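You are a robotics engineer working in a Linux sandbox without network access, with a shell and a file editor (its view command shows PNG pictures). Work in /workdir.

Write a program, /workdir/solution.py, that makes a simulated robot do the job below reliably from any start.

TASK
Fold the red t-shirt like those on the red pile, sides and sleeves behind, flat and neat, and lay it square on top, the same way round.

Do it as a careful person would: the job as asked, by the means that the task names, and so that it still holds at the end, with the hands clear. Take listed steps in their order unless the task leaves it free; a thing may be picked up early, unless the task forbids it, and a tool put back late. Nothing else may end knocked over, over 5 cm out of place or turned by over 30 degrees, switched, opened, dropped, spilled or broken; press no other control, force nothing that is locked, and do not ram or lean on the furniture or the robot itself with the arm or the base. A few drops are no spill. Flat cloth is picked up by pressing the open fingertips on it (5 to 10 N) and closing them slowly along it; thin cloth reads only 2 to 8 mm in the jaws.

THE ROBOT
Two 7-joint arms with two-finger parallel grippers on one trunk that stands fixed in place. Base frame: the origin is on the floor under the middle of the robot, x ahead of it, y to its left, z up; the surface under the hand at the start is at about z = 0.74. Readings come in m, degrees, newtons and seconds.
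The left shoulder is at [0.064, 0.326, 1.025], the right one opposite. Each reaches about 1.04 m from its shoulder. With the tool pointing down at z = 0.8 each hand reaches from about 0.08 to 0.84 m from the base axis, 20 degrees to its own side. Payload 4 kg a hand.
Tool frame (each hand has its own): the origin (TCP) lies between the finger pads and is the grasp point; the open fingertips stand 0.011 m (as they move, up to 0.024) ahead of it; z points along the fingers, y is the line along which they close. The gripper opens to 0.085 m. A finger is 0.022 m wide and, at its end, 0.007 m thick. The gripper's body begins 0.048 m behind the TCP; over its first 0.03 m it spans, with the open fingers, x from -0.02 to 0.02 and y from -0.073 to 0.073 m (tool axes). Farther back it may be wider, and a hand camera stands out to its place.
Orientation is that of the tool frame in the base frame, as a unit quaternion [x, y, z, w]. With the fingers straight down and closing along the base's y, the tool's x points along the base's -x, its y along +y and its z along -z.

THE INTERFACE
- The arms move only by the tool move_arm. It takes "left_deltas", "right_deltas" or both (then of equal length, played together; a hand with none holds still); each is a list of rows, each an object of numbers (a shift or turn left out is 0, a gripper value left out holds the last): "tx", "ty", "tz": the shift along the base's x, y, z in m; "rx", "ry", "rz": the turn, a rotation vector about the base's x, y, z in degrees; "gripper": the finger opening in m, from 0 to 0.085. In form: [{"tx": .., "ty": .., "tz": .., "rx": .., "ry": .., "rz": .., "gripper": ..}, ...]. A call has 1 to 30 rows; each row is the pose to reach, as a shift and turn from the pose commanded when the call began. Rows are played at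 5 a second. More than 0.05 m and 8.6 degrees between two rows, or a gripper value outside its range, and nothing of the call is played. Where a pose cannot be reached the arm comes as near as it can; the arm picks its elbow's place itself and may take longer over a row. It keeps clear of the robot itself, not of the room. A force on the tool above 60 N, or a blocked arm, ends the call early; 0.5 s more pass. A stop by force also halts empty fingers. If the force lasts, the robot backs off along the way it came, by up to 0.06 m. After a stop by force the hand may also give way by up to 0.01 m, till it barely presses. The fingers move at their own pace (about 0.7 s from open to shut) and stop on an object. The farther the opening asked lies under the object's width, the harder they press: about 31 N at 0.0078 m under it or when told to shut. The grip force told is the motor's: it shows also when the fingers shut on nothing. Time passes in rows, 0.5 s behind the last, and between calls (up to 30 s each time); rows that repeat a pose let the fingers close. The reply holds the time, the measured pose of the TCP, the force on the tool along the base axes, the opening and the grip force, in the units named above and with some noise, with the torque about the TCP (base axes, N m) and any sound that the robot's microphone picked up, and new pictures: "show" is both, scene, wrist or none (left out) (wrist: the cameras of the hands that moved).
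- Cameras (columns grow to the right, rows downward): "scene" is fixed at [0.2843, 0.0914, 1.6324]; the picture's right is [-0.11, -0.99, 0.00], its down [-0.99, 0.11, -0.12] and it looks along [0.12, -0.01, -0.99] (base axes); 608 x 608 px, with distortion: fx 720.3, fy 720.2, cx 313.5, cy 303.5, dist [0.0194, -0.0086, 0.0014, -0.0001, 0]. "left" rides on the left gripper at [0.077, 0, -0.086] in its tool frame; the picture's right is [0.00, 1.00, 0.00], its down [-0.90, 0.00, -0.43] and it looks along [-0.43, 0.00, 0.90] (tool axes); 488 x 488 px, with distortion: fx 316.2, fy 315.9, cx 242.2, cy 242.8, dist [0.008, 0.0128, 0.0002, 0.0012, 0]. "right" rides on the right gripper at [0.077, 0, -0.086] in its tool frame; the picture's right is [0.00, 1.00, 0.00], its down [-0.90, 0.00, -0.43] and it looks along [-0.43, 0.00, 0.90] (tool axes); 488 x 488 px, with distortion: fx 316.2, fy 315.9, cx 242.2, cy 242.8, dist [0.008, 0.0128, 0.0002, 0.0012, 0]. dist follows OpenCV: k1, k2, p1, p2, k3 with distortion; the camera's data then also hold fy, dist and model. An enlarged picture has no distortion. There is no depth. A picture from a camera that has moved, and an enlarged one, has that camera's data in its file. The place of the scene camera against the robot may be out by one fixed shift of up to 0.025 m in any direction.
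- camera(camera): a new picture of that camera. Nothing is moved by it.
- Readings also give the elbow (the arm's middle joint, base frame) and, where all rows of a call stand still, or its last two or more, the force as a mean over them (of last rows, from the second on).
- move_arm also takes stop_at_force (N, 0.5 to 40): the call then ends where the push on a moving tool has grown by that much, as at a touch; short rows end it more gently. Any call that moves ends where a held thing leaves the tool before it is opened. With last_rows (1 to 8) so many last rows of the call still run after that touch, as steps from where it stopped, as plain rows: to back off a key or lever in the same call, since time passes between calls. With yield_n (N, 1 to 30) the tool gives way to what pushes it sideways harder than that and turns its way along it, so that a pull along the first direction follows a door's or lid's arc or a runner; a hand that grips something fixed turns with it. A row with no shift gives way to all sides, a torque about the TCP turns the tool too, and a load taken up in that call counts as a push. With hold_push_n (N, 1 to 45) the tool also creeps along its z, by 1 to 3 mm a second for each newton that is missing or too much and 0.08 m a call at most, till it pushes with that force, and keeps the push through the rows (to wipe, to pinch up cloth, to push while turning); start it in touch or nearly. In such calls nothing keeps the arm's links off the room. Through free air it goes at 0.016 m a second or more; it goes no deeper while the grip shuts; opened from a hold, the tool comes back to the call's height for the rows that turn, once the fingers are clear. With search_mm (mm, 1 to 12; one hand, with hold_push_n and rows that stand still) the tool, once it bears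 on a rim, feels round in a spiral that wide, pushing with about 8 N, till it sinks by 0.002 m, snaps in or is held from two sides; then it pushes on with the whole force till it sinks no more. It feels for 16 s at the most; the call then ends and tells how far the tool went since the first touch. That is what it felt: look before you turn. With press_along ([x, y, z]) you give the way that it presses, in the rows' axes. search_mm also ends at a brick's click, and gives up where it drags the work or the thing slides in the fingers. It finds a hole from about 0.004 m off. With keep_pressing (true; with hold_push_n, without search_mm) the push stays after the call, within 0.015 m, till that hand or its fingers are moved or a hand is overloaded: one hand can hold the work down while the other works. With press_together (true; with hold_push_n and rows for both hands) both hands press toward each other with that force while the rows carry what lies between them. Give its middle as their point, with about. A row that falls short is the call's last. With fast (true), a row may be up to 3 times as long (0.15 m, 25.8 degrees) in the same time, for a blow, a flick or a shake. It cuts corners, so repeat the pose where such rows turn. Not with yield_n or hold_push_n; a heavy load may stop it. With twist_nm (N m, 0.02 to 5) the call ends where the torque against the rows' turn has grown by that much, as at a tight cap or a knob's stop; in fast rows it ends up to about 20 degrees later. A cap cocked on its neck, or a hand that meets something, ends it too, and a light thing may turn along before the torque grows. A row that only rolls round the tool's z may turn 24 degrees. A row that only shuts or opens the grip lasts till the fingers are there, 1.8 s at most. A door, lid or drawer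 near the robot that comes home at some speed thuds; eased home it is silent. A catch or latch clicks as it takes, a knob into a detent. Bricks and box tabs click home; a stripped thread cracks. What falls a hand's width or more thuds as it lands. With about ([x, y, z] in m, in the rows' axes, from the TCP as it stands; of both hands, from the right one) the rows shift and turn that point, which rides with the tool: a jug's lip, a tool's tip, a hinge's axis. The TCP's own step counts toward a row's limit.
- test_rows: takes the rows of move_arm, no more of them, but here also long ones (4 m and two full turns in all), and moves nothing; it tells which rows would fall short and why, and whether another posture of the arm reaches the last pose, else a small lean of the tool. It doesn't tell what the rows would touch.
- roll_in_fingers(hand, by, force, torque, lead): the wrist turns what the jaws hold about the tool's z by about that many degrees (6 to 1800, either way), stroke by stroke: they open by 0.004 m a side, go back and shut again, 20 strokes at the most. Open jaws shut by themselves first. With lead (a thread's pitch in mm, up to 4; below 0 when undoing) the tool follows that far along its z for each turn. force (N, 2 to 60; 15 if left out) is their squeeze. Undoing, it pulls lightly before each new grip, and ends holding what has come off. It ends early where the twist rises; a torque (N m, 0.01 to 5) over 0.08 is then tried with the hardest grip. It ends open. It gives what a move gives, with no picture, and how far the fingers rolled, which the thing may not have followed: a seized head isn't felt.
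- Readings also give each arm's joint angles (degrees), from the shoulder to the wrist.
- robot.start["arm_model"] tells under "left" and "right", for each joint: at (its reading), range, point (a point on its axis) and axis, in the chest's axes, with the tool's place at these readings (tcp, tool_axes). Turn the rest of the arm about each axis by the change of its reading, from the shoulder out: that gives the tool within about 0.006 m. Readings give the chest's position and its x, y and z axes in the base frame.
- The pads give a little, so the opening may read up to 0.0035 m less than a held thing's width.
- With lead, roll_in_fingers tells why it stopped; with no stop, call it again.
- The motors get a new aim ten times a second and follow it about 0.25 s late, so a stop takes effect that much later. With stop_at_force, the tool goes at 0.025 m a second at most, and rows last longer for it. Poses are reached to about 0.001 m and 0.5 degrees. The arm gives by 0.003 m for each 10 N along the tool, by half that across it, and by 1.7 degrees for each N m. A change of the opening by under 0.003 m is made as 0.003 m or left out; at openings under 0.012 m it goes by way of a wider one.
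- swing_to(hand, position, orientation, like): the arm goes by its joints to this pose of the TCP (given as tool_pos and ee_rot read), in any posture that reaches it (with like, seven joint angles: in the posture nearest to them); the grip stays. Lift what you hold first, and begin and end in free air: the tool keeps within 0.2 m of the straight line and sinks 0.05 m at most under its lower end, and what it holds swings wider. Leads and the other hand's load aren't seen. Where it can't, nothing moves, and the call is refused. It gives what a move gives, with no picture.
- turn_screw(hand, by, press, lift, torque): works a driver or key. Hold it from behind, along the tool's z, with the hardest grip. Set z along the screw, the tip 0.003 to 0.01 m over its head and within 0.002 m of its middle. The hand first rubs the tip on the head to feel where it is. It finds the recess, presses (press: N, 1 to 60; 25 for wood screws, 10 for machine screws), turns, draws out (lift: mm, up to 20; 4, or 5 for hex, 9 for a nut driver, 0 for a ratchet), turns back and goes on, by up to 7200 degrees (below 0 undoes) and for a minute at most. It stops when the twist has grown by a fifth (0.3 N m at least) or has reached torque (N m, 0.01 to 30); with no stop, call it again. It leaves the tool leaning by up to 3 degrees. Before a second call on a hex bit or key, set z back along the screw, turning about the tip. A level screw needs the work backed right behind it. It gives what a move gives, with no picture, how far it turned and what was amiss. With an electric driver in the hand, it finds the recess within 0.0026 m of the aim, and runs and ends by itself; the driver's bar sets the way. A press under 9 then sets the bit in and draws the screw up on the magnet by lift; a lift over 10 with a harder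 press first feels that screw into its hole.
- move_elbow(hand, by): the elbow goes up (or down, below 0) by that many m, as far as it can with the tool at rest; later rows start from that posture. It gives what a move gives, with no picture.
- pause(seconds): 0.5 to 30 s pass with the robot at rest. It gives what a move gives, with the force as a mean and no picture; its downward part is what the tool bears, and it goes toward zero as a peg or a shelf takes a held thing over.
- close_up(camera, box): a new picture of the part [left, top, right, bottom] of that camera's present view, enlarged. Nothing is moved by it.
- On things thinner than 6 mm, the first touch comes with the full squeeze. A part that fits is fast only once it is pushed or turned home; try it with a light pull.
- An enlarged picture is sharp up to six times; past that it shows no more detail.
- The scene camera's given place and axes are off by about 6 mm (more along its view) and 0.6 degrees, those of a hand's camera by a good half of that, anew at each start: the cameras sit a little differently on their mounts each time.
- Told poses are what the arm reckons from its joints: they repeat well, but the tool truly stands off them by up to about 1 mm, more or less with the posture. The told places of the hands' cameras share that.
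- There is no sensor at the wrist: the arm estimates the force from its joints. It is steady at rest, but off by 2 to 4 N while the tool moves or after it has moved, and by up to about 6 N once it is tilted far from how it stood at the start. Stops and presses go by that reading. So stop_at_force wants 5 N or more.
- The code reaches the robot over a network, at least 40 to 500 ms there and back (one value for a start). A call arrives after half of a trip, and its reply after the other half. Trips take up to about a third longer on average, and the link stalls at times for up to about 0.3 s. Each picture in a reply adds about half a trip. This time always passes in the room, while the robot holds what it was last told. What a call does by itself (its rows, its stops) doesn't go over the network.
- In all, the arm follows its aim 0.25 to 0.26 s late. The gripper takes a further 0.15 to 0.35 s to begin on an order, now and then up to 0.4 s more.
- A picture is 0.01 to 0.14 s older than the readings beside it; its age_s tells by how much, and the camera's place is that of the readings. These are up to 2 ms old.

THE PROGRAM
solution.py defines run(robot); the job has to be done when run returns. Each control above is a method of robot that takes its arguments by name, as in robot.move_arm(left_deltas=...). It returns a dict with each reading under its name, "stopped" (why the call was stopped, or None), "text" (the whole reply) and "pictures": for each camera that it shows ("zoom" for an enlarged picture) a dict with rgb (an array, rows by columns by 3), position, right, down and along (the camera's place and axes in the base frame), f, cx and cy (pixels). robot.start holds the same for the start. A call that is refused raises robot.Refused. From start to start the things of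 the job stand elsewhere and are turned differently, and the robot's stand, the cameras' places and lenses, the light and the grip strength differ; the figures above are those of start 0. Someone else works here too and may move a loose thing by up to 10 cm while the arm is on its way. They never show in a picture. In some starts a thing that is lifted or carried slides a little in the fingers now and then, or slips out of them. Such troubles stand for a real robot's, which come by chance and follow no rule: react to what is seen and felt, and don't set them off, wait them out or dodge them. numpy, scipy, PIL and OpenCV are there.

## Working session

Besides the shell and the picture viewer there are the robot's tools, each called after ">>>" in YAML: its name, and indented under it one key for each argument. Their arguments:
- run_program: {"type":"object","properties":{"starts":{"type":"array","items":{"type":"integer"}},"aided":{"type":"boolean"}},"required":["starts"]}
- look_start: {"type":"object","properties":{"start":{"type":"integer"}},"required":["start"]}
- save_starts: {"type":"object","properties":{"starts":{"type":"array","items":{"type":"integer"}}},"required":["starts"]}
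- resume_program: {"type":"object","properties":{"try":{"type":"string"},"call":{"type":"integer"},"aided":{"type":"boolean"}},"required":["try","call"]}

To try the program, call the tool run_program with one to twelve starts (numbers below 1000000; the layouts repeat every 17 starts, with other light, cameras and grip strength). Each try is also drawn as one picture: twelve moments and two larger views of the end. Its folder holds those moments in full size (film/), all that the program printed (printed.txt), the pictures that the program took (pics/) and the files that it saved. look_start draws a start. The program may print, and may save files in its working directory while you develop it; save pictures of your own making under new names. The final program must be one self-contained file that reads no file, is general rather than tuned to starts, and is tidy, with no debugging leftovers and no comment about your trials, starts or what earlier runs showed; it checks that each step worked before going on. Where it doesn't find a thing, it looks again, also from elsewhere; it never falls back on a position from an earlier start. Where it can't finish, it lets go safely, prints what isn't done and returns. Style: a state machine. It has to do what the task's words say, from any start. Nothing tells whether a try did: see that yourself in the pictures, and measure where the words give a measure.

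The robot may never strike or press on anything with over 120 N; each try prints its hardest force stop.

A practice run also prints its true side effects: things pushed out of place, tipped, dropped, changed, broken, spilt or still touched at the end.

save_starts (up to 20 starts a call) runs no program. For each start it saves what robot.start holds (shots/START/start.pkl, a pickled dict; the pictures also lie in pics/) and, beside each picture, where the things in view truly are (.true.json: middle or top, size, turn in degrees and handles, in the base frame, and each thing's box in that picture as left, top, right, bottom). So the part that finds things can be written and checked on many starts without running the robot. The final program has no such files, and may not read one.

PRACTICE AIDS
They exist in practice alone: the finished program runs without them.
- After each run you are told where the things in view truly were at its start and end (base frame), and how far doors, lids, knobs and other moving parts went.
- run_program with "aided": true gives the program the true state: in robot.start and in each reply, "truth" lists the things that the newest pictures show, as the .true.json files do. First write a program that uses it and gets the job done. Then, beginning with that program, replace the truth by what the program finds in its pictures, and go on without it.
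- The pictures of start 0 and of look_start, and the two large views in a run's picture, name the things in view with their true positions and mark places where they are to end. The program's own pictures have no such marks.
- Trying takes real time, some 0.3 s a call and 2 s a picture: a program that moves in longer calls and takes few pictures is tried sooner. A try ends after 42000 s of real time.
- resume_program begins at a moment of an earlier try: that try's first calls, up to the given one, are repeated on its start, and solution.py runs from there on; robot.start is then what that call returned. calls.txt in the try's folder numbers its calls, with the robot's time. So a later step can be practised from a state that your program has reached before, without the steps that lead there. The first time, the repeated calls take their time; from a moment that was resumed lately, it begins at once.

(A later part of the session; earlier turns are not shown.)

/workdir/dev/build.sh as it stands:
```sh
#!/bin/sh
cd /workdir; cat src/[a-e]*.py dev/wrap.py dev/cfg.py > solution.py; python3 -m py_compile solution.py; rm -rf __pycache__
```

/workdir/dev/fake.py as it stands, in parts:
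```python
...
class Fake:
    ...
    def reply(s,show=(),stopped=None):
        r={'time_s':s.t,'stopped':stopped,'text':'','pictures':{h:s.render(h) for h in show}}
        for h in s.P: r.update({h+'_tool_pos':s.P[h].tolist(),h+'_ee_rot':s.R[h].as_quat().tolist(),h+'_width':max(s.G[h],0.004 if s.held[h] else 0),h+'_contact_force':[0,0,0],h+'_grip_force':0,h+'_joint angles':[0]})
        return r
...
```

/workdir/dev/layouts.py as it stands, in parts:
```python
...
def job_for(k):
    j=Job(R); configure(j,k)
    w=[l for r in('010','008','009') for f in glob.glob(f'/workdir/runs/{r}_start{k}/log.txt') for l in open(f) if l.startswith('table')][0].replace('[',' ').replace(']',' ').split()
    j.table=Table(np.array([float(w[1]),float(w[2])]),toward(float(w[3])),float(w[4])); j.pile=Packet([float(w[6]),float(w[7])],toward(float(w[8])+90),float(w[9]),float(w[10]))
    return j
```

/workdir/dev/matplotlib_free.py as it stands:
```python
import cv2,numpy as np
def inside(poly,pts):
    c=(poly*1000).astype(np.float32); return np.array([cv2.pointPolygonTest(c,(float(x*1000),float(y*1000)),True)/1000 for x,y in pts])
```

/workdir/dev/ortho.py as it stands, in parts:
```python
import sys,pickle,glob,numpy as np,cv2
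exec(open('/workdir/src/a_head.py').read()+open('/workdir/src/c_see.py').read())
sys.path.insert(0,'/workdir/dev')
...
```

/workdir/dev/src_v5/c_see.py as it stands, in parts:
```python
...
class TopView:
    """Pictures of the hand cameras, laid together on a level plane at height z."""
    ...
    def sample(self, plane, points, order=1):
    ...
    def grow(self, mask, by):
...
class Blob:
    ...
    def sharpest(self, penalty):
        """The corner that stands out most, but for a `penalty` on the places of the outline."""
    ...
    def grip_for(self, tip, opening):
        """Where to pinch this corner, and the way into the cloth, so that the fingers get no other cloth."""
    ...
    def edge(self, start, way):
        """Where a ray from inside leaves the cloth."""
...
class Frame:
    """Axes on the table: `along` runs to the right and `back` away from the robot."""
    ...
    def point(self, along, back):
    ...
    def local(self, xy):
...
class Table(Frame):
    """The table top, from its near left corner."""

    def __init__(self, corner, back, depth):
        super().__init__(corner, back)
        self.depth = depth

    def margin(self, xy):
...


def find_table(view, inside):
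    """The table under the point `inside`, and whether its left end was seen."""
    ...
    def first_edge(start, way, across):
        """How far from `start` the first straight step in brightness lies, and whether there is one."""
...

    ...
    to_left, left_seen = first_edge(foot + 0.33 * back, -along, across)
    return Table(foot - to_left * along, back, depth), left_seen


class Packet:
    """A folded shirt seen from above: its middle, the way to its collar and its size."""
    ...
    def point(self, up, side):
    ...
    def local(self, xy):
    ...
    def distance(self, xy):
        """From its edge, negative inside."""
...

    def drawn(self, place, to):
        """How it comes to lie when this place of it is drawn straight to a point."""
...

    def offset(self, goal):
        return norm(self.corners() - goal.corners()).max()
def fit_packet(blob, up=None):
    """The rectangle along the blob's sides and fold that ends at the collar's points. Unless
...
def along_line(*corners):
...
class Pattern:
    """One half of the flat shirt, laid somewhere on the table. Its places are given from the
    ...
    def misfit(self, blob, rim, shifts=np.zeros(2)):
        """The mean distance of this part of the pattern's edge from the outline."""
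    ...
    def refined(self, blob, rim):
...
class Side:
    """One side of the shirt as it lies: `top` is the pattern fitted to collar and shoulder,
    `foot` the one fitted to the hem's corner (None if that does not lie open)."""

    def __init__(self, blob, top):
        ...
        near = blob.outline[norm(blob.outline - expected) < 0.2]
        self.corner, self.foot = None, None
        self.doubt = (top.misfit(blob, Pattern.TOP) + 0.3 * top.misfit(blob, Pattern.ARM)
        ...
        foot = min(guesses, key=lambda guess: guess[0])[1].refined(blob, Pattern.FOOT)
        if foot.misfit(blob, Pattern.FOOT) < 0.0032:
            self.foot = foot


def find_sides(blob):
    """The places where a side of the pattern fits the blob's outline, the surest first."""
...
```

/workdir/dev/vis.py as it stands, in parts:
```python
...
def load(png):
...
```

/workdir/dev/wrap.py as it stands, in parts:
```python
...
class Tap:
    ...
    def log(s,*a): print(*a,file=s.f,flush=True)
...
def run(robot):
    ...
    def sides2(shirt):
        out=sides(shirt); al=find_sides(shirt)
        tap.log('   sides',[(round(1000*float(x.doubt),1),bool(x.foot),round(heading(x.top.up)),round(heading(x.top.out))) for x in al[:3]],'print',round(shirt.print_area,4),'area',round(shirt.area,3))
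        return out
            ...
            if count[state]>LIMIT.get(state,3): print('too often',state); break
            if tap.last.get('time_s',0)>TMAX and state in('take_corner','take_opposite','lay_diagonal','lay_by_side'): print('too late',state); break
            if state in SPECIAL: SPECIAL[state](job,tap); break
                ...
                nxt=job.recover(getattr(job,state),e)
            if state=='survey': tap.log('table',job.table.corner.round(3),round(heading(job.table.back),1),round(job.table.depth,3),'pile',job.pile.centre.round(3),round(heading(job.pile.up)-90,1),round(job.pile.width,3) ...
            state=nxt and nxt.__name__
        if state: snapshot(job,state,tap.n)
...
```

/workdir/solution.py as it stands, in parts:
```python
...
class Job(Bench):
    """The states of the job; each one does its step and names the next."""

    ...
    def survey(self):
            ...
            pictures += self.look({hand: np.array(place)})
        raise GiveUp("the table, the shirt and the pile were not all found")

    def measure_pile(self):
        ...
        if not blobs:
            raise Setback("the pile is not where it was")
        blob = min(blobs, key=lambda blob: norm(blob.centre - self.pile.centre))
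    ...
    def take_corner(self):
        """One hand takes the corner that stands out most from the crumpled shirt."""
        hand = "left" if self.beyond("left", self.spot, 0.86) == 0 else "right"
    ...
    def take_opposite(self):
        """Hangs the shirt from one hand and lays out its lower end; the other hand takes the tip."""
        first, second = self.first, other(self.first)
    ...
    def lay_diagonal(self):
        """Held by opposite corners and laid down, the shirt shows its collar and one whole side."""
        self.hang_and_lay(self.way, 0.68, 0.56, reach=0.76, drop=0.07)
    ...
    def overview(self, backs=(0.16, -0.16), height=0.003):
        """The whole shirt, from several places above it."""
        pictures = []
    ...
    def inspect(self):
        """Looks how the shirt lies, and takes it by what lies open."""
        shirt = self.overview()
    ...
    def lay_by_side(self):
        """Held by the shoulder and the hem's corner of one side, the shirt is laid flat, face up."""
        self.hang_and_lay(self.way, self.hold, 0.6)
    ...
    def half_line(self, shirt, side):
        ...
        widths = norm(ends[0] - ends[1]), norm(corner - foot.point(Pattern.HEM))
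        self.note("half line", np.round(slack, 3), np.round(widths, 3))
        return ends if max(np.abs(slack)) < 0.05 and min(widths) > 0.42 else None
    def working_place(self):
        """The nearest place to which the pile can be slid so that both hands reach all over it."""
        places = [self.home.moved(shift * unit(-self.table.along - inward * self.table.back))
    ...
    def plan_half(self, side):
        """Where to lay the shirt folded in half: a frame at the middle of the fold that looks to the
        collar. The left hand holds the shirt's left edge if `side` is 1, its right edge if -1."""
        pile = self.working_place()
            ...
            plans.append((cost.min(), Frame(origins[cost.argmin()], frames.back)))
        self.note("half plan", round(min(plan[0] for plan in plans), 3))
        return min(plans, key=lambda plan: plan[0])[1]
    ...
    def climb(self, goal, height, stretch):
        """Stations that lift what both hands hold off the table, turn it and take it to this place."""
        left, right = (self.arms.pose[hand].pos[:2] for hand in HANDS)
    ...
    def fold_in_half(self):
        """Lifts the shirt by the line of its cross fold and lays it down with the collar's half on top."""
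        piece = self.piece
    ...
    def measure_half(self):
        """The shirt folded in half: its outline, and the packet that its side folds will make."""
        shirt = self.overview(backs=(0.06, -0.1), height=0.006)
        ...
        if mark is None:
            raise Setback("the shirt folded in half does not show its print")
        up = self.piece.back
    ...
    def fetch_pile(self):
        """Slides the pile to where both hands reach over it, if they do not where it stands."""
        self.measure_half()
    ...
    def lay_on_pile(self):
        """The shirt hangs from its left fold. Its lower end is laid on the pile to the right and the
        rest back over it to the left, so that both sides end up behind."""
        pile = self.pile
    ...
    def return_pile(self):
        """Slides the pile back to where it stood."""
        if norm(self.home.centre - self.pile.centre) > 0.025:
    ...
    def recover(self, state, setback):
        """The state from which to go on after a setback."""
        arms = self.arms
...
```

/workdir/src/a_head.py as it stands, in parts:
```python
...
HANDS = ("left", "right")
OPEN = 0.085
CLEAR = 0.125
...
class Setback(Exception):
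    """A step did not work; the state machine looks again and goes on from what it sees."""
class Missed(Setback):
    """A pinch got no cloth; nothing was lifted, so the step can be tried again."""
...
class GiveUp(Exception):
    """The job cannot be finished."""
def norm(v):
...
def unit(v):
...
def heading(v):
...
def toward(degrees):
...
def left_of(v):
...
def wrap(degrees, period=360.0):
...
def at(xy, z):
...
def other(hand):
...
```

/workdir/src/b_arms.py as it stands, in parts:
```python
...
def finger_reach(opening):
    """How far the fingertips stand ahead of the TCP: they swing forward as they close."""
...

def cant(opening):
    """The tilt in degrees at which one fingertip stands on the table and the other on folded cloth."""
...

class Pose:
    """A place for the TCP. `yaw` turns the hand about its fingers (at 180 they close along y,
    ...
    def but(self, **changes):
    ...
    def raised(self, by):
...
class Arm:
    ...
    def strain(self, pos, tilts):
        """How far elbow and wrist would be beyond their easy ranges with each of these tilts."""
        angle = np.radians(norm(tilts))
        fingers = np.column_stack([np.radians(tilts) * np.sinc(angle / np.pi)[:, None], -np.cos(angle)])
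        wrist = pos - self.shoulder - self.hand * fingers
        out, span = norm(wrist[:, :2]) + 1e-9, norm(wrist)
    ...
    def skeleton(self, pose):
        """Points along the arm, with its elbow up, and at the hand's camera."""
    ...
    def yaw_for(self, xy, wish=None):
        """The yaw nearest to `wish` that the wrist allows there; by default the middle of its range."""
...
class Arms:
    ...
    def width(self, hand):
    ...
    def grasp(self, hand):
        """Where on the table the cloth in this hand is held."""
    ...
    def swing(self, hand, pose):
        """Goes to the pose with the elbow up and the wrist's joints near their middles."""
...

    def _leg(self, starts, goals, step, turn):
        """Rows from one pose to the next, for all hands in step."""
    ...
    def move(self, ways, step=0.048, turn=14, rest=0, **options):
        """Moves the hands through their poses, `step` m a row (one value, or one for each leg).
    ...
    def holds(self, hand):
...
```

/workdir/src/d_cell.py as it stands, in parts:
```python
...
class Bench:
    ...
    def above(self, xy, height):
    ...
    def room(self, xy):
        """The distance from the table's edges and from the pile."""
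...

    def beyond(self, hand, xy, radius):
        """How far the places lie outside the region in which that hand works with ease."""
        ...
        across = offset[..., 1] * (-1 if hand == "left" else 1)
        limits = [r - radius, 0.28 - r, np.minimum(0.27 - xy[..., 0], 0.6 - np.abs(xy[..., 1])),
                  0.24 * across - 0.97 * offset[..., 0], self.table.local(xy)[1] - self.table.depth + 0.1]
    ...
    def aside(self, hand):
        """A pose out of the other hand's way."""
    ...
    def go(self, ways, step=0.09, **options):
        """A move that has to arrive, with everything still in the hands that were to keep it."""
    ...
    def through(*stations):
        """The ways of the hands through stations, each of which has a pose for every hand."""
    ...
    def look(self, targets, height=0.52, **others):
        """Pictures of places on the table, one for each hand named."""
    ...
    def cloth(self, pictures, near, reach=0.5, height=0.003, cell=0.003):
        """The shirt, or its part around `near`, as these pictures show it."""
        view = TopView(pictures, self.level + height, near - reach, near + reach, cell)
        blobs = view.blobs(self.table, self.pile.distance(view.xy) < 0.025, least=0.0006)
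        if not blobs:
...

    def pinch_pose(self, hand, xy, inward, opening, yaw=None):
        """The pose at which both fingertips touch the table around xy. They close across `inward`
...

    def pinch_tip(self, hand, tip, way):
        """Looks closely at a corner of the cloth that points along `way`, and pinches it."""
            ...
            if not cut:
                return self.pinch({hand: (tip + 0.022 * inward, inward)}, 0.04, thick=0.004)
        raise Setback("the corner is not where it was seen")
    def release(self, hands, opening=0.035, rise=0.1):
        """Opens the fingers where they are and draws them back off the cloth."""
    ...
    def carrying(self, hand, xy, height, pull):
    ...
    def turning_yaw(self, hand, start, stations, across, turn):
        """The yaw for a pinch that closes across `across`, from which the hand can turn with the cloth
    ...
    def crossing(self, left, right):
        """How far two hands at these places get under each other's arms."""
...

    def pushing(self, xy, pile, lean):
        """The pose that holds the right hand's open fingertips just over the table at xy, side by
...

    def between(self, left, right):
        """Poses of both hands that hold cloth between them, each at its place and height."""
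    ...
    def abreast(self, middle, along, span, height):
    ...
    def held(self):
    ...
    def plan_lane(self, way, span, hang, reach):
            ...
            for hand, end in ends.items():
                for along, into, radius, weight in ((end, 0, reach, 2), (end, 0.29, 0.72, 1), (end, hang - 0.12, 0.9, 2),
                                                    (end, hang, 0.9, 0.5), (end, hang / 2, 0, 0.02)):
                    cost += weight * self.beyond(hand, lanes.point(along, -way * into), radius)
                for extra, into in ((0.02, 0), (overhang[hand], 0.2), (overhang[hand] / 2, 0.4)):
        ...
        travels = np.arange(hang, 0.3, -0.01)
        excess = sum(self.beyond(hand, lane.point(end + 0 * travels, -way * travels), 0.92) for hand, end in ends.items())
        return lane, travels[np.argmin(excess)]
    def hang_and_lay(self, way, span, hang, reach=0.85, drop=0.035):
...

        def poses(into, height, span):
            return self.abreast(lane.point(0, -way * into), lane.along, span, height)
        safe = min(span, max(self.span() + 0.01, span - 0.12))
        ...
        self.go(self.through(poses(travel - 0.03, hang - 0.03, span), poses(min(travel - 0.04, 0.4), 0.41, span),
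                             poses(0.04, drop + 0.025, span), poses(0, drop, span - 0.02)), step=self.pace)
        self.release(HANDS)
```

```bash
cd /workdir; python3 - <<'E'
p='src/d_cell.py'; s=open(p).read()
def cut(a,b,new):
    global s
    i=s.index(a); j=s.index(b,i); s=s[:i]+new+s[j:]
def rep(a,b):
    global s
    assert s.count(a)==1,a
    s=s.replace(a,b)
rep('''    def beyond(self, hand, xy, radius):''','''    def beyond(self, hand, xy, radius, inner=0.28):''')
rep('''0.28 - r, np.minimum(0.27 - xy[..., 0], 0.6''','''inner - r, np.minimum(inner - 0.01 - xy[..., 0], 0.6''')
rep('''self.pile.distance(view.xy) < 0.025''','''self.pile.distance(view.xy) < 0.02''')
cut('    def pinch_pose(','    def pinch_tip(','''    def pinch_pose(self, hand, xy, inward, opening, yaw=None, avoid=None):
        """The pose at which both fingertips touch the table around xy. They close across `inward` as
        nearly as the arm's reach and the points to `avoid` allow, the hand turned about as `yaw`."""
        arm = self.arms[hand]
        near = arm.yaw_for(xy) if yaw is None else yaw
        wish = near + wrap(heading(inward) - near, 180)
        turns, leans = (grid.ravel() for grid in np.meshgrid(np.arange(-90, 91, 3.0), np.arange(-50, 51, 1.0)))
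        middle = arm.yaw_for(xy)
        yaws = np.clip(wish + turns, middle - 160, middle + 160)
        tilts = leans[:, None] * toward(yaws).T
        pos = self.above(xy, finger_reach(opening))
        strain = arm.strain(pos, tilts)
        cost = np.abs(yaws - wish) + 1.2 * np.abs(leans) + 1e5 * strain
        if avoid is not None:
            wrists = pos - arm.hand * pointing(tilts)
            cost += 2000 * np.maximum(0.8 * CLEAR - norm(wrists[:, None] - avoid).min(1), 0)
        best = np.argmin(cost)
        if strain[best] > 0.005:
            raise Setback("the cloth lies out of reach")
        lean = np.radians(abs(leans[best]))
        back = finger_reach(opening) * np.sin(lean) - min(0.057 * lean, 0.008)
        pos = self.above(xy - back * unit(tilts[best]), finger_reach(opening) * np.cos(lean) + 0.011 * np.sin(lean))
        return Pose(pos, yaws[best], opening, tilt=tilts[best])

    def closing(self, hand, rows):
        """Poses that shut the fingers with their tips at one height."""
        start = self.arms.pose[hand]
        grips = [*np.linspace(start.grip, 0, rows + 1)[1:], 0, 0]
        return [start.raised(finger_reach(grip) - finger_reach(start.grip) - 0.002 + 0.0006 * (k % 2)).but(grip=grip)
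                for k, grip in enumerate(grips)]

    def pinch(self, places, thick=0.002, least=0.0014):
        """Presses the open fingertips on the cloth and shuts them slowly along it. `places` holds for
        each hand the point, the way in which the cloth is to leave the fingers, their opening and,
        if it matters, the hand's yaw. The cloth in the jaws has to read `least` at least."""
        arms = self.arms
        poses, avoid = {}, None
        for hand in sorted(places, key=lambda hand: -arms[hand].radius(places[hand][0])):
            poses[hand] = self.pinch_pose(hand, *places[hand], avoid=avoid)
            avoid = arms[hand].skeleton(poses[hand])
            self.twist[hand] = poses[hand].yaw - heading(places[hand][1])
        self.go({hand: [pose.raised(thick + 0.05), pose.raised(thick + 0.012)] for hand, pose in poses.items()},
                step=[0.09, 0.04])
        for hand, pose in poses.items():
            if not self.go({hand: pose.raised(-0.014)}, 0.005, stop_at_force=6):
                raise Setback("the fingers did not meet the table")
        rows = int(np.ceil(max(pose.grip for pose in poses.values()) / 0.01))
        self.go({hand: self.closing(hand, rows) for hand in places}, step=0.04, rest=2)
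        stalled = [hand for hand in places if arms.reading[hand + "_grip_force"] < 5]
        if stalled:
            arms.move(self.lift(stalled, 0.003), rest=2)
        if not all(arms.holds(hand) and arms.width(hand) > least for hand in places):
            self.release(places)
            raise Missed("the fingers pinched too little")

''')
rep('''self.pinch({hand: (tip + 0.022 * inward, inward)}, 0.04, thick=0.004)''','''self.pinch({hand: (tip + 0.022 * inward, inward, 0.04)}, thick=0.004)''')
cut('    def pushing(','    def between(','''    def pushing(self, xy, lean):
        """The pose that holds the right hand's open fingertips just over the table at xy, side by side
        along the pile. The fingers point to the pile's left by `lean`, or as the arm's reach needs."""
        pile = self.pile
        leans, cants = (grid.ravel() for grid in np.meshgrid(np.arange(-50, 41.0), np.arange(-20, 21.0)))
        tilts = cants[:, None] * pile.up + leans[:, None] * pile.side
        reach = finger_reach(OPEN)
        strain = self.arms["right"].strain(self.above(xy, reach + 0.008), tilts)
        best = np.argmin(np.abs(leans - lean) + 3 * np.abs(cants) + 1e5 * strain)
        tilt = np.radians(tilts[best])
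        height = 0.004 + reach * np.cos(norm(tilt)) + 0.011 * abs(tilt @ pile.side) + 0.05 * abs(tilt @ pile.up)
        return Pose(self.above(xy - reach * tilt, height), heading(pile.side), OPEN, tilt=tilts[best])

    def push_pile(self, shift, lean):
        """Slides the pile sideways by its lowest edge, with the fingers leant under its top by `lean`."""
        pile = self.pile
        way = unit(shift)
        touch = pile.centre - way * (pile.width / 2 + 0.016) / max(abs(way @ pile.side), 0.7)
        poses = [self.pushing(touch + run * way, lean * np.sign(way @ pile.side)) for run in np.linspace(-0.04, norm(shift), 6)]
        end = poses[-1].but(pos=poses[-1].pos - at(0.03 * way, 0))
        self.go({"right": [poses[0].raised(0.16), *poses, end, end.raised(0.14)], "left": self.aside("left")},
                step=[0.1, 0.045] + [0.025] * 6 + [0.07])
        self.pile = pile.moved(shift)

''')
rep('''for along, into, radius, weight in ((end, 0, reach, 2), (end, 0.29, 0.72, 1), (end, hang - 0.12, 0.9, 2),
                                                    (end, hang, 0.9, 0.5), (end, hang / 2, 0, 0.02)):
                    cost += weight * self.beyond(hand, lanes.point(along, -way * into), radius)''',
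'''for into, radius, inner, weight in ((0, reach, 0.28, 2), (0.29, 0.72, 0.28, 1), (hang - 0.08, 0.9, 0.22, 2),
                                                    (hang, 0.9, 0.22, 0.5), (hang / 2, 0, 0.28, 0.02)):
                    cost += weight * self.beyond(hand, lanes.point(end, -way * into), radius, inner)''')
rep('''-way * travels), 0.92) for''','''-way * travels), 0.92, 0.22) for''')
rep('''        def poses(into, height, span):
            return self.abreast(lane.point(0, -way * into), lane.along, span, height)''','''        def poses(into, height, span):
            return self.abreast(lane.point(0, -way * into), lane.along, span, height - 0.018)''')
rep("step=self.pace)","step=0.055)")
open(p,'w').write(s)

p='src/b_arms.py'; s=open(p).read()
cut('def cant(','class Pose:','''def pointing(tilts):
    """The directions of fingers that are tilted by so many degrees toward x and y."""
    angle = np.radians(norm(tilts))
    return np.column_stack([np.radians(tilts) * np.sinc(angle / np.pi)[:, None], -np.cos(angle)])


''')
cut('        angle = np.radians(norm(tilts))\n        fingers =','        wrist = pos - self.shoulder','        fingers = pointing(tilts)\n')
rep('''    def _leg(''','''    def settle(self):
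        """Brings up again the elbows that have drifted round to the side."""
        for hand in HANDS:
            if abs(self.reading[hand + "_joint angles"][2]) > 55:
                self.swing(hand, self.pose[hand])

    def _leg(''')
open(p,'w').write(s)

p='src/c_see.py'; s=open(p).read()
rep('''    def __init__(self, corner, back, depth):
        super().__init__(corner, back)
        self.depth = depth
''','''    def __init__(self, corner, back, depth, length):
        super().__init__(corner, back)
        self.depth, self.length = depth, length
''')
rep('''    """The table top, from its near left corner."""''','''    """The table top, from its near left corner; its length is as much as was seen."""''')
rep('''    return Table(foot - to_left * along, back, depth), left_seen''','''    to_right = first_edge(foot + 0.33 * back, along, across)[0]
    return Table(foot - to_left * along, back, depth, to_left + to_right), left_seen''')
cut('    def drawn(','    def offset(','')
open(p,'w').write(s)
E
cat > src/e_job.py <<'E'


# ---------------------------------------------------------------- the job

PILE_TOP = 0.039
PACKET_TOP = 0.06


class Job(Bench):
    """The states of the job; each one does its step and names the next."""

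    def __init__(self, robot):
        super().__init__(robot)
        self.home = None            # where the pile belongs
        self.berth = None           # where it stands while the shirt is spread
        self.pile_mark = None       # the place and slant of its print
        self.print_area = None
        self.first = None           # the hand that the shirt hangs from
        self.by_corner = False      # whether that hand holds one of its corners
        self.fresh = True
        self.laid = None            # how the shirt was laid down last
        self.way = -1
        self.piece = None           # where it lies folded in half
        self.turn = 0.0
        self.offset = 0.0
        self.fault = None

    # ---- finding things

    def survey(self):
        arms = self.arms
        sides = {"left": 0.36, "right": -0.36}
        for hand, y in sides.items():
            arms.swing(hand, Pose((0.4, y, 1.3), yaw=180, lean=20))
        pictures = []
        for x, lean in ((0.38, 12), (0.62, 35)):
            self.go({h: Pose((x, y, 1.3), 180, OPEN, lean) for h, y in sides.items()}, show="wrist")
            pictures += arms.pictures(HANDS)
        further = [("right", (0.4, -0.8)), ("right", (0.75, -0.7)), ("right", (0.2, -0.8)), ("left", (0.5, 0.0))]
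        for _ in range(7):
            view = TopView(pictures, self.level, cell=0.004)
            blobs = view.blobs()
            cut = [blob.centre for blob in blobs[:2] if not blob.whole]
            if len(blobs) >= 2 and not cut:
                pile, shirt = sorted(blobs[:2], key=lambda blob: fit_packet(blob).misfit)
                self.table, left_seen = find_table(view, shirt.centre)
                if left_seen:
                    self.spot = shirt.centre
                    self.measure_pile(fit_packet(pile).centre)
                    return self.make_room
                if self.table:
                    cut = [self.table.point(-0.05, 0.3)]
            if not cut and not further:
                break
            hand, place = ("left" if cut[0][1] > 0 else "right", cut[0]) if cut else further.pop(0)
            pictures += self.look({hand: np.array(place)})
        raise GiveUp("the table, the shirt and the pile were not all found")

    def look_at_pile(self, centre):
        return self.look({"right": centre}, height=0.45, left=self.aside("left"))

    def measure_pile(self, near):
        pictures = self.look_at_pile(near)
        blobs = TopView(pictures, self.level + 0.03, near - 0.36, near + 0.36, 0.002).blobs(self.table)
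        if not blobs:
            raise Setback("the pile is not where it was")
        blob = min(blobs, key=lambda blob: norm(blob.centre - near))
        self.pile = self.home = self.berth = fit_packet(blob)
        self.print_area = blob.print_area
        self.pile_mark = self.mark_on_pile(pictures, PILE_TOP)

    def mark_on_pile(self, pictures, height, place=(-0.02, 0.0)):
        """Where the topmost print on the pile is, in the pile's axes, how it is turned and its height."""
        near = self.pile.point(*place)
        blobs = TopView(pictures, self.level + height, near - 0.3, near + 0.3, 0.002).blobs(self.table)
        mark = blobs[0].mark(near) if blobs else None
        if mark is None:
            raise Setback("no print is in view on the pile")
        return np.array(self.pile.local(mark[0])), wrap(mark[1] - heading(self.pile.side), 180), height

    def track_pile(self, mark):
        """Finds the pile anew by the print that it bore at `mark`."""
        place, slant, height = mark
        now, turn, _ = self.mark_on_pile(self.look_at_pile(self.pile.centre), height, place)
        turned = self.pile.moved(0, turn - slant)
        self.pile = turned.moved(self.pile.point(*now) - turned.point(*place))
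        self.note("pile", self.pile.centre.round(3), round(heading(self.pile.up) - 90, 1))

    def slide_pile(self, goal, mark, lean=0):
        """Slides the pile to this place, stretch by stretch, and checks where it has got to."""
        for _ in range(4):
            shift = goal - self.pile.centre
            if abs(shift @ self.pile.side) < 0.022:
                break
            way = toward(heading(self.pile.side) + np.clip(wrap(heading(shift) - heading(self.pile.side), 180), -35, 35))
            self.push_pile(way * (shift @ way) / np.ceil(norm(shift) / 0.33), lean)
            self.track_pile(mark)

    def make_room(self):
        """Slides the pile to the right if it stands where the shirt has to be spread."""
        shift = min(self.pile.centre[1] + 0.27, self.table.length - 0.01 - self.table.local(self.pile.corners())[0].max())
        if shift > 0.12:
            self.slide_pile(self.pile.centre + shift * self.table.along, self.pile_mark)
            self.berth = self.pile
        return self.take_corner

    # ---- spreading the shirt

    def take_corner(self):
        """One hand takes the corner that stands out most from the crumpled shirt."""
        hand = "left" if self.beyond("left", self.spot, 0.86) == 0 else "right"
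        pictures = self.look({hand: self.spot}, height=0.42, **{other(hand): self.aside(other(hand))})
        heap = self.cloth(pictures, self.spot, height=0.006, cell=0.002)
        hidden = heap.view.sample(heap.view.grow(heap.view.seen, -0.015), heap.outline) < 0.5
        tip = heap.sharpest(5 * np.maximum(self.beyond(hand, heap.outline, 0.82) - 0.08, 0) + hidden
                            + (self.table.margin(heap.outline) < 0.01) + (self.pile.distance(heap.outline) < 0.04))
        self.pinch({hand: (*heap.grip_for(tip, 0.032), 0.032)}, thick=0.008)
        self.first, self.by_corner, self.fresh = hand, self.fresh, False
        return self.take_opposite

    def take_opposite(self):
        """Hangs the shirt from one hand and lays out its lower end; the other hand takes the tip."""
        first, second = self.first, other(self.first)
        plans, tails = [], self.places()
        for angle in range(-45, 46, 15):
            way = toward(heading(self.table.along) + angle) * (-1 if first == "left" else 1)
            cost = (3 * self.beyond(first, tails, 0.76) + 3 * self.beyond(second, tails + 0.12 * way, 0.6)
                    + 3 * self.beyond(first, tails + 0.54 * way, 0.8) + 4 * np.maximum(0.14 - self.room(tails), 0)
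                    + 4 * np.maximum(0.05 - self.room(tails + 0.54 * way), 0)
                    + 0.1 * norm(tails + 0.2 * way - [0.45, 0]) + 0.002 * abs(angle))
            plans.append((cost.min(), tails[cost.argmin()], way))
        _, tail, way = min(plans, key=lambda plan: plan[0])
        self.spot = tail + 0.2 * way
        self.go({first: [self.arms.pose[first].raised(0.1 * (self.arms.pos(first)[2] < self.level + 0.3)),
                         self.carrying(first, tail, 0.812, -way)]}, step=[0.05, 0.09], rest=2)
        self.go({first: self.carrying(first, tail + 0.54 * way, 0.282, -way)}, step=0.06)
        guess = tail + 0.1 * way
        strip = self.cloth(self.look({second: guess}, height=0.33), guess, reach=0.3)
        self.pinch_tip(second, strip.tip(-way)[0], -way)
        if self.by_corner:
            self.way = -1
            return self.lay_diagonal
        self.release([first])
        self.go({first: self.aside(first)})
        self.first, self.by_corner = second, True
        return self.take_opposite

    def lay_diagonal(self):
        """Held by opposite corners and laid down, the shirt shows its collar and one whole side."""
        self.hang_and_lay(self.way, 0.68, 0.56, reach=0.76, drop=0.07)
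        self.laid = "diagonal"
        return self.inspect

    def overview(self, backs=(0.16, -0.16), height=0.003):
        """The whole shirt, from several places above it."""
        pictures = []
        for _ in range(3):
            for back in backs:
                middle = self.spot + back * self.table.back
                pictures += self.look({"left": middle - 0.2 * self.table.along,
                                       "right": middle + 0.2 * self.table.along}, 0.48)
            shirt = self.cloth(pictures, self.spot, reach=0.65, height=height)
            self.spot = shirt.centre
            if shirt.whole:
                break
        self.arms.settle()
        return shirt

    def sides(self, shirt):
        sides = find_sides(shirt) if shirt.area > 0.12 else []
        return [side for side in sides if side.doubt < (0.014 if side.open_hem else 0.0108)]

    def inspect(self):
        """Looks how the shirt lies, and takes it by what lies open."""
        shirt = self.overview()
        sides = self.sides(shirt)
        face_up = shirt.print_area > 0.0005
        if self.laid == "diagonal" and self.way < 0 and not (sides and face_up):
            tips = [shirt.tip(way) for way in (-self.table.along, self.table.along)]
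            self.pinch({hand: (tip + 0.02 * inward, inward, 0.04) for hand, (tip, inward, _) in zip(HANDS, tips)}, thick=0.004)
            self.way = 1
            return self.lay_diagonal
        if not sides:
            return self.take_corner
        line = self.half_line(shirt, sides[0].top)
        if line:
            self.take_half_line(*line)
            return self.fold_in_half
        side = min(sides, key=lambda side: side.doubt + 0.001 * side.top.out @ self.table.back + 0.002 * (not side.open_hem))
        top = side.top
        shoulder = shirt.edge(top.point((0.2, 0.56)), top.up) - 0.024 * top.up
        hem = side.corner + 0.02 * unit(shirt.points[norm(shirt.points - side.corner) < 0.04].mean(0) - side.corner)
        left, right = sorted((hem, shoulder), key=heading, reverse=True)
        self.pinch({"left": (left, right - left, 0.05), "right": (right, left - right, 0.05)})
        self.way = np.sign(top.out @ left_of(right - left)) * (1 if face_up or self.laid == "side" else -1)
        self.laid = "side"
        return self.lay_by_side

    def lay_by_side(self):
        """Held by the shoulder and the hem's corner of one side, the shirt is laid flat, face up."""
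        self.hang_and_lay(self.way, 0.62, 0.6)
        return self.inspect

    # ---- the cross fold

    def half_line(self, shirt, top):
        """Where the line of the cross fold meets the shirt's two edges, and the way to the collar;
        None unless the shirt lies flat with its face up."""
        if shirt.area < 0.275 or shirt.print_area < 0.6 * self.print_area:
            return None
        corners = []
        for sign in (1, -1):
            near = shirt.outline[norm(shirt.outline - top.point((sign * Pattern.HEM[0], 0))) < 0.12]
            if not len(near):
                return None
            corners.append(near[np.argmax(near @ (0.7 * sign * top.out - top.up))])
        neck = top.point((0, Pattern.NECK[1]))
        spine = neck - np.mean(corners, 0)
        up = unit(top.up + unit(spine))
        ends = [shirt.edge(neck - self.half * up, way) for way in (left_of(up), -left_of(up))]
        widths = norm(ends[0] - ends[1]), norm(corners[0] - corners[1])
        bend = wrap(heading(spine) - top.angle)
        self.note("half line", round(norm(spine), 3), round(bend, 1), np.round(widths, 3), np.round(ends, 3).tolist())
        return (ends, up) if 0.63 < norm(spine) < 0.73 and abs(bend) < 8 and min(widths) > 0.41 else None

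    def over_pile(self, pile, offset, span, side, height, turn):
        """Where the hands hold the side fold: left of the pile's middle, over its top and turned against it."""
        middle, up = pile.point(offset, side), toward(heading(pile.up) + turn)
        return [(middle + sign * span / 2 * up, PILE_TOP + height) for sign in (1, -1)]

    def working_place(self):
        """The nearest place to which the pile can be slid so that both hands reach all over it."""
        places = [self.berth.moved(shift * unit(-self.table.along - inward * self.table.back))
                  for shift in (0, *np.arange(0.04, 0.6, 0.01)) for inward in (0, 0.1, 0.2)]

        def cost(pile):
            spare = min(self.arms["left"].spare(self.above(*self.over_pile(pile, -0.03, 0.27, *station)[0]))
                        for station in self.lay_right)
            return (10 * max(0.008 - spare, 0) + norm(pile.centre - self.berth.centre)
                    + 10 * max(0.04 - self.table.margin(pile.corners()).min(), 0) * (pile is not places[0])
                    + 10 * max(0.29 - self.arms["right"].radius(pile.point(-0.15, 0.14)), 0))
        return min(places, key=cost)

    def plan_half(self, side):
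        """Where to lay the shirt folded in half: a frame at the middle of the fold that looks to the
        collar. The left hand holds the shirt's left edge if `side` is 1, its right edge if -1."""
        pile = self.working_place()
        origins = self.places()
        rim = np.array([(-0.24, 0.3), (-0.24, -0.015), (0.245, -0.015), (0.245, 0.3), (0.08, 0.355), (-0.08, 0.355)])
        plans = []
        for angle in range(-40, 131, 5):
            frames = Frame(origins, toward(heading(self.table.back) + angle))
            cost = 0.0
            for up, radius, weight in ((0, 0.85, 1), (0.33, 0.88, 2)):
                left, right = frames.point(-0.23 * side, up), frames.point(0.23 * side, up)
                cost += weight * (self.beyond("left", left, radius) + self.beyond("right", right, radius) + self.crossing(left, right))
            left, right = frames.point(-0.155, 0.275), frames.point(-0.145, 0.01)
            cost += 2 * (self.beyond("left", left, 0.72) + self.beyond("right", right, 0.72)) + self.crossing(left, right)
            cost += 6 * np.maximum(0.04 - np.minimum(self.table.margin(left), self.table.margin(right)), 0)
            cost += 2 * sum(np.maximum(0.02 - self.table.margin(frames.point(*place)), 0) for place in rim)
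            gap = np.min([pile.distance(frames.point(*place)) for place in along_line(*rim, rim[0])[::5]], 0)
            cost += 8 * np.maximum(0.035 - gap, 0) + 0.5 * np.maximum(0.02 - pile.distance(frames.point(0.32, 0.2)), 0)
            cost += 3 * np.maximum(0.25 - (pile.centre - frames.point(0, 0.18)) @ self.table.along, 0)
            cost += 0.02 * norm(frames.point(0, 0.18) - self.spot) + 0.0001 * abs(angle - 45 * (1 - side))
            plans.append((cost.min(), Frame(origins[cost.argmin()], frames.back)))
        self.note("half plan", round(min(plan[0] for plan in plans), 3))
        return min(plans, key=lambda plan: plan[0])[1]

    def take_half_line(self, ends, up):
        right, left = sorted(ends, key=lambda xy: xy @ self.table.back + 0.5 * heading(xy) / 180)
        along = unit(right - left)
        side = np.sign(left_of(along) @ up)
        self.piece = self.plan_half(side)
        self.turn = wrap(heading(side * self.piece.along) + 90) - wrap(heading(along) + 90)
        places = {}
        for hand, end, sign in (("left", left, 1), ("right", right, -1)):
            stations = [self.piece.point(-sign * side * 0.23, up) for up in (0.33, 0)]
            xy, inward = end + 0.02 * sign * along, sign * along
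            places[hand] = xy, inward, 0.05, self.turning_yaw(hand, xy, stations, inward, self.turn)
        self.pinch(places)

    def climb(self, goal, height, stretch):
        """Stations that lift what both hands hold off the table, turn it and take it to this place."""
        middle, span = self.arms.grasp("left") + self.held() / 2, self.span() + stretch
        steps = ((0, 0, 0.17), (0.12, 0.05, 0.53), (0.35, 0.22, 0.9), (0.6, 0.45, 1), (0.82, 0.72, 1), (1, 1, 1))
        return [self.abreast(middle + way * (goal - middle), toward(heading(self.held()) + share * self.turn), span, lift * height)
                for way, share, lift in steps]

    def fold_in_half(self):
        """Lifts the shirt by the line of its cross fold and lays it down with the collar's half on top."""
        piece = self.piece
        self.laid = None
        self.spot = piece.point(0, 0.18)
        self.go(self.through(*self.climb(piece.point(0, 0.34), 0.415, 0.015)), step=0.06, rest=2)
        along, span = unit(self.held()), self.span()
        self.go(self.through(*(self.abreast(piece.point(0, up), along, span - slack, height) for up, height, slack in
                               ((0.31, 0.335, 0), (0.04, 0.043, 0), (0, 0.018, 0.015)))), step=0.05)
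        self.release(HANDS)
        return self.fetch_pile

    def measure_half(self):
        """The shirt folded in half: its outline, and the packet that its side folds will make."""
        shirt = self.overview(backs=(0.06, -0.1), height=0.006)
        mark = shirt.mark(self.piece.point(0, 0.16))
        if mark is None:
            raise Setback("the shirt folded in half does not show its print")
        up = self.piece.back
        across = np.linspace(-0.17, 0.17, 9)
        for _ in range(2):
            fold = np.array([shirt.edge(mark[0] + side * left_of(up) - 0.08 * up, -up) for side in across])
            slope, foot = np.polyfit(across, fold, 1)
            up = -left_of(unit(slope))
        bow = norm(fold - foot - across[:, None] * slope).max()
        top = Pattern(mark[0] - Pattern.PRINT * up, heading(up), 1).refined(shirt, Pattern.COLLAR)
        neck = top.point((0, Pattern.NECK[1]))
        self.note("half", round(heading(up)), bow.round(3), top.misfit(shirt, Pattern.COLLAR).round(4), np.round([(neck - foot) @ up, (neck - foot) @ left_of(up)], 3),
                  np.round([(shirt.edge(top.point((side, 0.55)), up) - foot) @ up for side in (0.2, 0.14, 0.07, -0.07, -0.14, -0.2)], 3),
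                  np.round([norm(shirt.edge(foot + 0.04 * up, way) - foot - 0.04 * up) for way in (left_of(up), -left_of(up))], 3))
        if top.misfit(shirt, Pattern.COLLAR) > 0.006:
            neck = foot + 0.365 * up
        return shirt, Packet((neck + foot) / 2, unit(neck - foot), self.pile.width, norm(neck - foot))

    # ---- the side folds, made on the pile

    def fetch_pile(self):
        """Slides the pile to where both hands reach over it, if they do not where it stands."""
        self.measure_half()
        self.track_pile(self.pile_mark)
        moved = self.pile.centre - self.berth.centre
        if norm(moved) > 0.04:
            self.home, self.berth = self.home.moved(moved), self.pile
        self.slide_pile(self.working_place().centre, self.pile_mark)
        return self.take_side_line

    def take_side_line(self):
        """Takes both ends of the line of the left side's fold, with all the layers."""
        shirt, packet = self.measure_half()
        up = packet.up
        top = shirt.edge(packet.point(0, self.fold[0]), up) - self.inset * up
        bottom = shirt.edge(packet.point(0, self.fold[1]), -up) + 0.022 * up
        self.turn = wrap(heading(self.pile.up) + self.lay_right[0][2] - heading(top - bottom))
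        places = {}
        for hand, xy, sign, opening in (("left", top, 1, 0.075), ("right", bottom, -1, 0.05)):
            stations = [self.pile.point(sign * 0.14, side) for side in (-0.14, 0.14)]
            places[hand] = xy, sign * (bottom - top), opening, self.turning_yaw(hand, xy, stations, up, self.turn)
        self.pinch(places, thick=0.006, least=0.005)
        self.offset = packet.local(self.arms.grasp("left") + self.held() / 2)[0]
        return self.lay_on_pile

    def lay_on_pile(self):
        """The shirt hangs from its left fold. Its lower end is laid on the pile to the right and the
        rest back over it to the left, so that both sides end up behind."""
        span = self.span()

        def stations(path, stretch):
            return [self.between(*self.over_pile(self.pile, self.offset, span + stretch, *station)) for station in path]
        self.go(self.through(*self.climb(self.pile.point(self.offset, 0.17), PILE_TOP + 0.5, 0.008)), step=0.06, rest=2)
        self.go(self.through(*stations(self.lay_right, 0.008)), step=0.04)
        self.go(self.through(*stations(self.lay_left[:-1], 0.008), *stations(self.lay_left[-1:], 0)), step=0.035)
        self.release(HANDS, 0.045)
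        return self.check_packet

    def check_packet(self):
        pile = self.pile
        pictures = self.look_at_pile(pile.centre)
        self.keep(pictures, pile.centre)
        for xy in (pile.point(0.1, -0.1), pile.point(-0.1, 0.05)):
            self.look({"right": xy}, height=0.3)
        self.top_mark = self.mark_on_pile(pictures, PACKET_TOP)
        self.note("packet", self.top_mark[0].round(3), round(self.top_mark[1], 1))
        return self.return_pile

    def return_pile(self):
        """Slides the pile back to where it stood."""
        self.slide_pile(self.home.centre, self.top_mark, lean=25)
        return None

    def recover(self, state, setback):
        """The state from which to go on after a setback."""
        arms = self.arms
        if isinstance(setback, Missed):
            return state
        holding = [hand for hand in HANDS if arms.holds(hand)]
        self.laid = None
        if len(holding) == 1 and not isinstance(setback, Stuck):
            self.first, self.by_corner = holding[0], self.by_corner and state == self.take_opposite
            free = other(self.first)
            self.go({free: [arms.pose[free].raised(0.08).but(grip=OPEN), self.aside(free)]})
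            return self.take_opposite
        self.release(HANDS)
        if isinstance(setback, Stuck):
            for hand in HANDS:
                arms.swing(hand, self.aside(hand))
        return self.inspect
E
python3 - <<'E'
p='/workdir/src/c_see.py'; s=open(p).read()
s=s.replace('''    """One side of the shirt as it lies: `top` is the pattern fitted to collar and shoulder,
    `foot` the one fitted to the hem's corner (None if that does not lie open)."""''','''    """One side of the shirt as it lies: `top` is the pattern fitted to its collar and shoulder,
    `corner` that of its hem."""''')
s=s.replace("self.corner, self.foot = None, None","self.corner, self.open_hem = None, False")
s=s.replace('''        if foot.misfit(blob, Pattern.FOOT) < 0.0032:
            self.foot = foot
''','''        self.open_hem = foot.misfit(blob, Pattern.FOOT) < 0.0032
''')
open(p,'w').write(s)
p='/workdir/dev/wrap.py'; s=open(p).read()
s=s.replace("bool(x.foot)","bool(x.open_hem)").replace("round(job.table.depth,3),'pile'","round(job.table.depth,3),'pile'").replace("'print',round(job.print_area,4))\n","'print',round(job.print_area,4),'len',round(job.table.length,2))\n")
open(p,'w').write(s)
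p='/workdir/dev/layouts.py'; s=open(p).read()
s=s.replace("float(w[4]))","float(w[4]),1.5)").replace("    return j","    j.home=j.berth=j.pile; j.print_area=0.0072; j.note=print\n    return j")
open(p,'w').write(s)
E
cat > dev/cfg_main.py <<'E'
RESUME=None; RESUME_STATE=None; STOP_AT=None; RECOVER=True; TMAX=118; LATE=('fetch_pile','take_side_line','lay_on_pile','check_packet','return_pile'); FILM=True; SPECIAL={}
LIMIT={'take_corner':2,'lay_by_side':3,'inspect':6,'take_opposite':4,'lay_on_pile':1}
def configure(job,k):
    job.half=0.358; job.fold=(0.158,0.147); job.inset=0.045
    t={5:7,9:7,1:7,12:7, 3:21,11:21,4:21,16:21}.get(k%17,14); m=-0.06*np.sin(np.radians(t))
    job.lay_right=[(0.068+m,0.489,t),(-0.042+m,0.404,t),(-0.157+m,0.294,t)]
    job.lay_left=[(0.005,0.122,t/3),(0.087,0.05,-2),(0.1175,0.025,-4.5)]
E
cp dev/cfg_main.py dev/cfg.py; sh dev/build.sh
cat > /tmp/h.py <<'E'
exec(open('/workdir/dev/layouts.py').read())
import re
for k in (5,3,9,11,8,13,0,12,14,4,2,22):
    j=job_for(k%17); run=f'/workdir/runs/014_start{k}'; L=open(run+'/log.txt').read().split('\n')
    for i,l in enumerate(L):
        if 'sides [' in l and float(l.split()[-1])>0.25:
            n=[int(x.split()[0]) for x in L[:i] if re.match(r'\d+ ',x)][-1]
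            pics,near,a,kw=pickle.load(open(f'{run}/look_{n:03d}.pkl','rb')); sh=j.cloth(pics,near,*a,**kw); s=j.sides(sh)
            print(k,n,end=' '); r=j.half_line(sh,s[0].top); print('     ',bool(r),[x[:90] for x in L[i:i+4] if 'pinch' in x and 'yaws' in x])
E
python3 /tmp/h.py
```

```text
5 33 half line 0.674 -4.0 [0.458 0.453] [[0.876, 0.273], [0.421, 0.223]]
      True ["   pinch {'left': ([0.856, 0.263], -173), 'right': ([0.44, 0.215], 7)} {'yaws': {'left': n"]
3 32 half line 0.68 -3.2 [0.449 0.437] [[0.878, 0.161], [0.433, 0.106]]
      True []
9 32 half line 0.68 -3.0 [0.456 0.454] [[0.916, 0.097], [0.461, 0.065]]
      True ["   pinch {'left': ([0.896, 0.09], -176), 'right': ([0.482, 0.058], 4)} {'yaws': {'left': n"]
11 32 half line 0.679 -3.4 [0.467 0.453] [[0.91, 0.253], [0.443, 0.239]]
      True ["   pinch {'left': ([0.89, 0.246], -178), 'right': ([0.463, 0.234], 2)} {'yaws': {'left': n"]
8 32 half line 0.683 -1.9 [0.455 0.441] [[0.912, 0.176], [0.457, 0.156]]
      True ["   pinch {'left': ([0.892, 0.17], -178), 'right': ([0.477, 0.154], 2)} {'yaws': {'left': n"]
13 31 half line 0.685 -1.4 [0.461 0.429] [[0.889, 0.041], [0.433, -0.027]]
      True []
13 41 half line 0.68 0.5 [0.428 0.442] [[0.755, -0.003], [0.328, 0.014]]
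      True []
0 32 half line 0.681 -2.8 [0.442 0.416] [[0.886, 0.168], [0.446, 0.124]]
      True ["   pinch {'left': ([0.866, 0.161], -174), 'right': ([0.466, 0.119], 6)} {'yaws': {'left': "]
12 32 half line 0.669 -2.1 [0.458 0.441] [[0.913, 0.113], [0.455, 0.106]]
      True ["   pinch {'left': ([0.893, 0.102], -179), 'right': ([0.475, 0.093], 1)} {'yaws': {'left': "]
14 31 half line 0.674 -3.1 [0.471 0.459] [[0.924, 0.118], [0.454, 0.086]]
      True ["   pinch {'left': ([0.904, 0.107], -176), 'right': ([0.474, 0.08], 4)} {'yaws': {'left': n"]
4 33 half line 0.673 -2.7 [0.436 0.423] [[0.838, -0.056], [0.422, -0.185]]
      True []
4 43 half line 0.665 -3.4 [0.444 0.459] [[0.725, -0.155], [0.282, -0.186]]
      True []
2 33 half line 0.678 -1.5 [0.447 0.44 ] [[0.864, -0.112], [0.441, -0.258]]
      True ["   pinch {'left': ([0.847, -0.124], -161), 'right': ([0.463, -0.258], 19)} {'yaws': {'left"]
22 32 half line 0.67 -1.2 [0.458 0.442] [[0.874, 0.263], [0.419, 0.207]]
      True []
```

```bash
cd /workdir; cat > dev/cfg_dry.py <<'E'
def dry(job,tap):
    arms=job.arms
    def attempt(name,f):
        tap.log('==',name)
        try: f()
        except Setback as e:
            tap.log('SETBACK',e); print(name,e)
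            for h in HANDS: arms.swing(h,job.aside(h))
    heap=job.spot.copy(); level=job.level
    def hover(places,thick=0,least=0):
        poses={}; avoid=None
        for hand in sorted(places,key=lambda h:-arms[h].radius(places[h][0])):
            pose=job.pinch_pose(hand,*places[hand],avoid=avoid); avoid=arms[hand].skeleton(pose)
            job.twist[hand]=pose.yaw-heading(places[hand][1]); poses[hand]=pose.raised(0.07).but(grip=0.02)
            tap.log('   hover',hand,round(wrap(job.twist[hand],180)),pose.tilt.round())
        job.go(poses)
    job.pinch=hover
    lane,_=job.plan_lane(1,0.62,0.6,0.85)
    def side():
        job.overview_=None
        c=lane.point(0,-0.35); w=lane.along*np.cos(0.7)-lane.back*np.sin(0.7)*-1
        job.look({'left':c-0.2*lane.along,'right':c+0.2*lane.along},0.48)
        l,r=c-0.3*lane.along,c+0.3*lane.along
        hover({'left':(l,r-l,0.05),'right':(r,l-r,0.05)})
        job.level=level+0.05
        try: job.hang_and_lay(1,0.62,0.6)
        finally: job.level=level
    attempt('side',side)
    c=lane.point(0,-0.19); job.spot=c
    def views():
        for back in (0.16,-0.16):
            m=job.spot+back*job.table.back; job.look({'left':m-0.2*job.table.along,'right':m+0.2*job.table.along},0.48)
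        arms.settle()
    def half():
        views()
        b=toward(heading(lane.back)+3)
        job.take_half_line([c+0.228*b,c-0.228*b],-left_of(b))
        job.level=level+0.07
        try: job.fold_in_half()
        finally: job.level=level
    attempt('half',half)
    goal=job.working_place()
    tap.log('piece',job.piece.corner.round(3),round(heading(job.piece.back)),'work',goal.centre.round(3))
    real=job.pile
    def zlay():
        p=job.piece; job.pile=goal; views()
        class S:
            def edge(s,line,way): return line+(0.15 if way@p.back>0 else 0.185)*way
        job.measure_half=lambda:(S(),Packet(p.point(0,0.17),p.back,0.278,0.368))
        job.take_side_line()
        job.level=level+0.02
        try: job.lay_on_pile()
        finally: job.level=level
    attempt('zlay',zlay)
    job.pile=real
    def back():
        job.track_pile(job.pile_mark); job.slide_pile(job.home.centre,job.pile_mark,25)
    attempt('back',back)
SPECIAL={'take_corner':dry}; FILM=False
E
sed -i "s/h+'_joint angles':\[0\]/h+'_joint angles':[0]*7/" dev/fake.py
cat dev/cfg_main.py dev/cfg_dry.py > dev/cfg.py; sh dev/build.sh; OMP_NUM_THREADS=1 python3 dev/fake.py 1 2 10 2>&1 | tail -20; grep -hE 'piece|hover|plan|lane|Error|line ' /tmp/fake_start{1,2,10}/log.txt | cut -c1-150
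```

```text
1 done 64
2 done 68
10 done 66
   lane (1, 0.62, 0.6, 0.85) [0.868 0.371] 10 travel 0.6
   hover right 0 [ 0. -0.]
   hover left 0 [ 0. -0.]
   lane (1, 0.62, 0.6, 0.85) [0.868 0.371] 10 travel 0.6
   half plan 0.228
   hover left 0 [20.  5.]
   hover right 12 [14.  6.]
piece [0.448 0.221] 15 work [ 0.704 -0.206]
   hover right 0 [18.  6.]
   hover left 0 [-0. -0.]
   lane (1, 0.62, 0.6, 0.85) [ 0.828 -0.099] 15 travel 0.55
   hover right 0 [-0.  0.]
   hover left 0 [-0.  0.]
   lane (1, 0.62, 0.6, 0.85) [ 0.828 -0.099] 15 travel 0.55
   half plan 0.056
   hover left -15 [42.  2.]
   hover right 0 [-0. -0.]
piece [ 0.558 -0.129] 90 work [ 0.547 -0.352]
   hover right 0 [ 0. -0.]
   hover left 0 [ 0. -0.]
   lane (1, 0.62, 0.6, 0.85) [0.868 0.072] 0 travel 0.59
   hover right 0 [-0. -0.]
   hover left 0 [-0. -0.]
   lane (1, 0.62, 0.6, 0.85) [0.868 0.072] 0 travel 0.59
   half plan 0.035
   hover left 0 [31.  2.]
   hover right 0 [-0. -0.]
piece [0.478 0.102] 20 work [ 0.615 -0.297]
   hover right 0 [-0. -0.]
   hover left 0 [-0. -0.]
```

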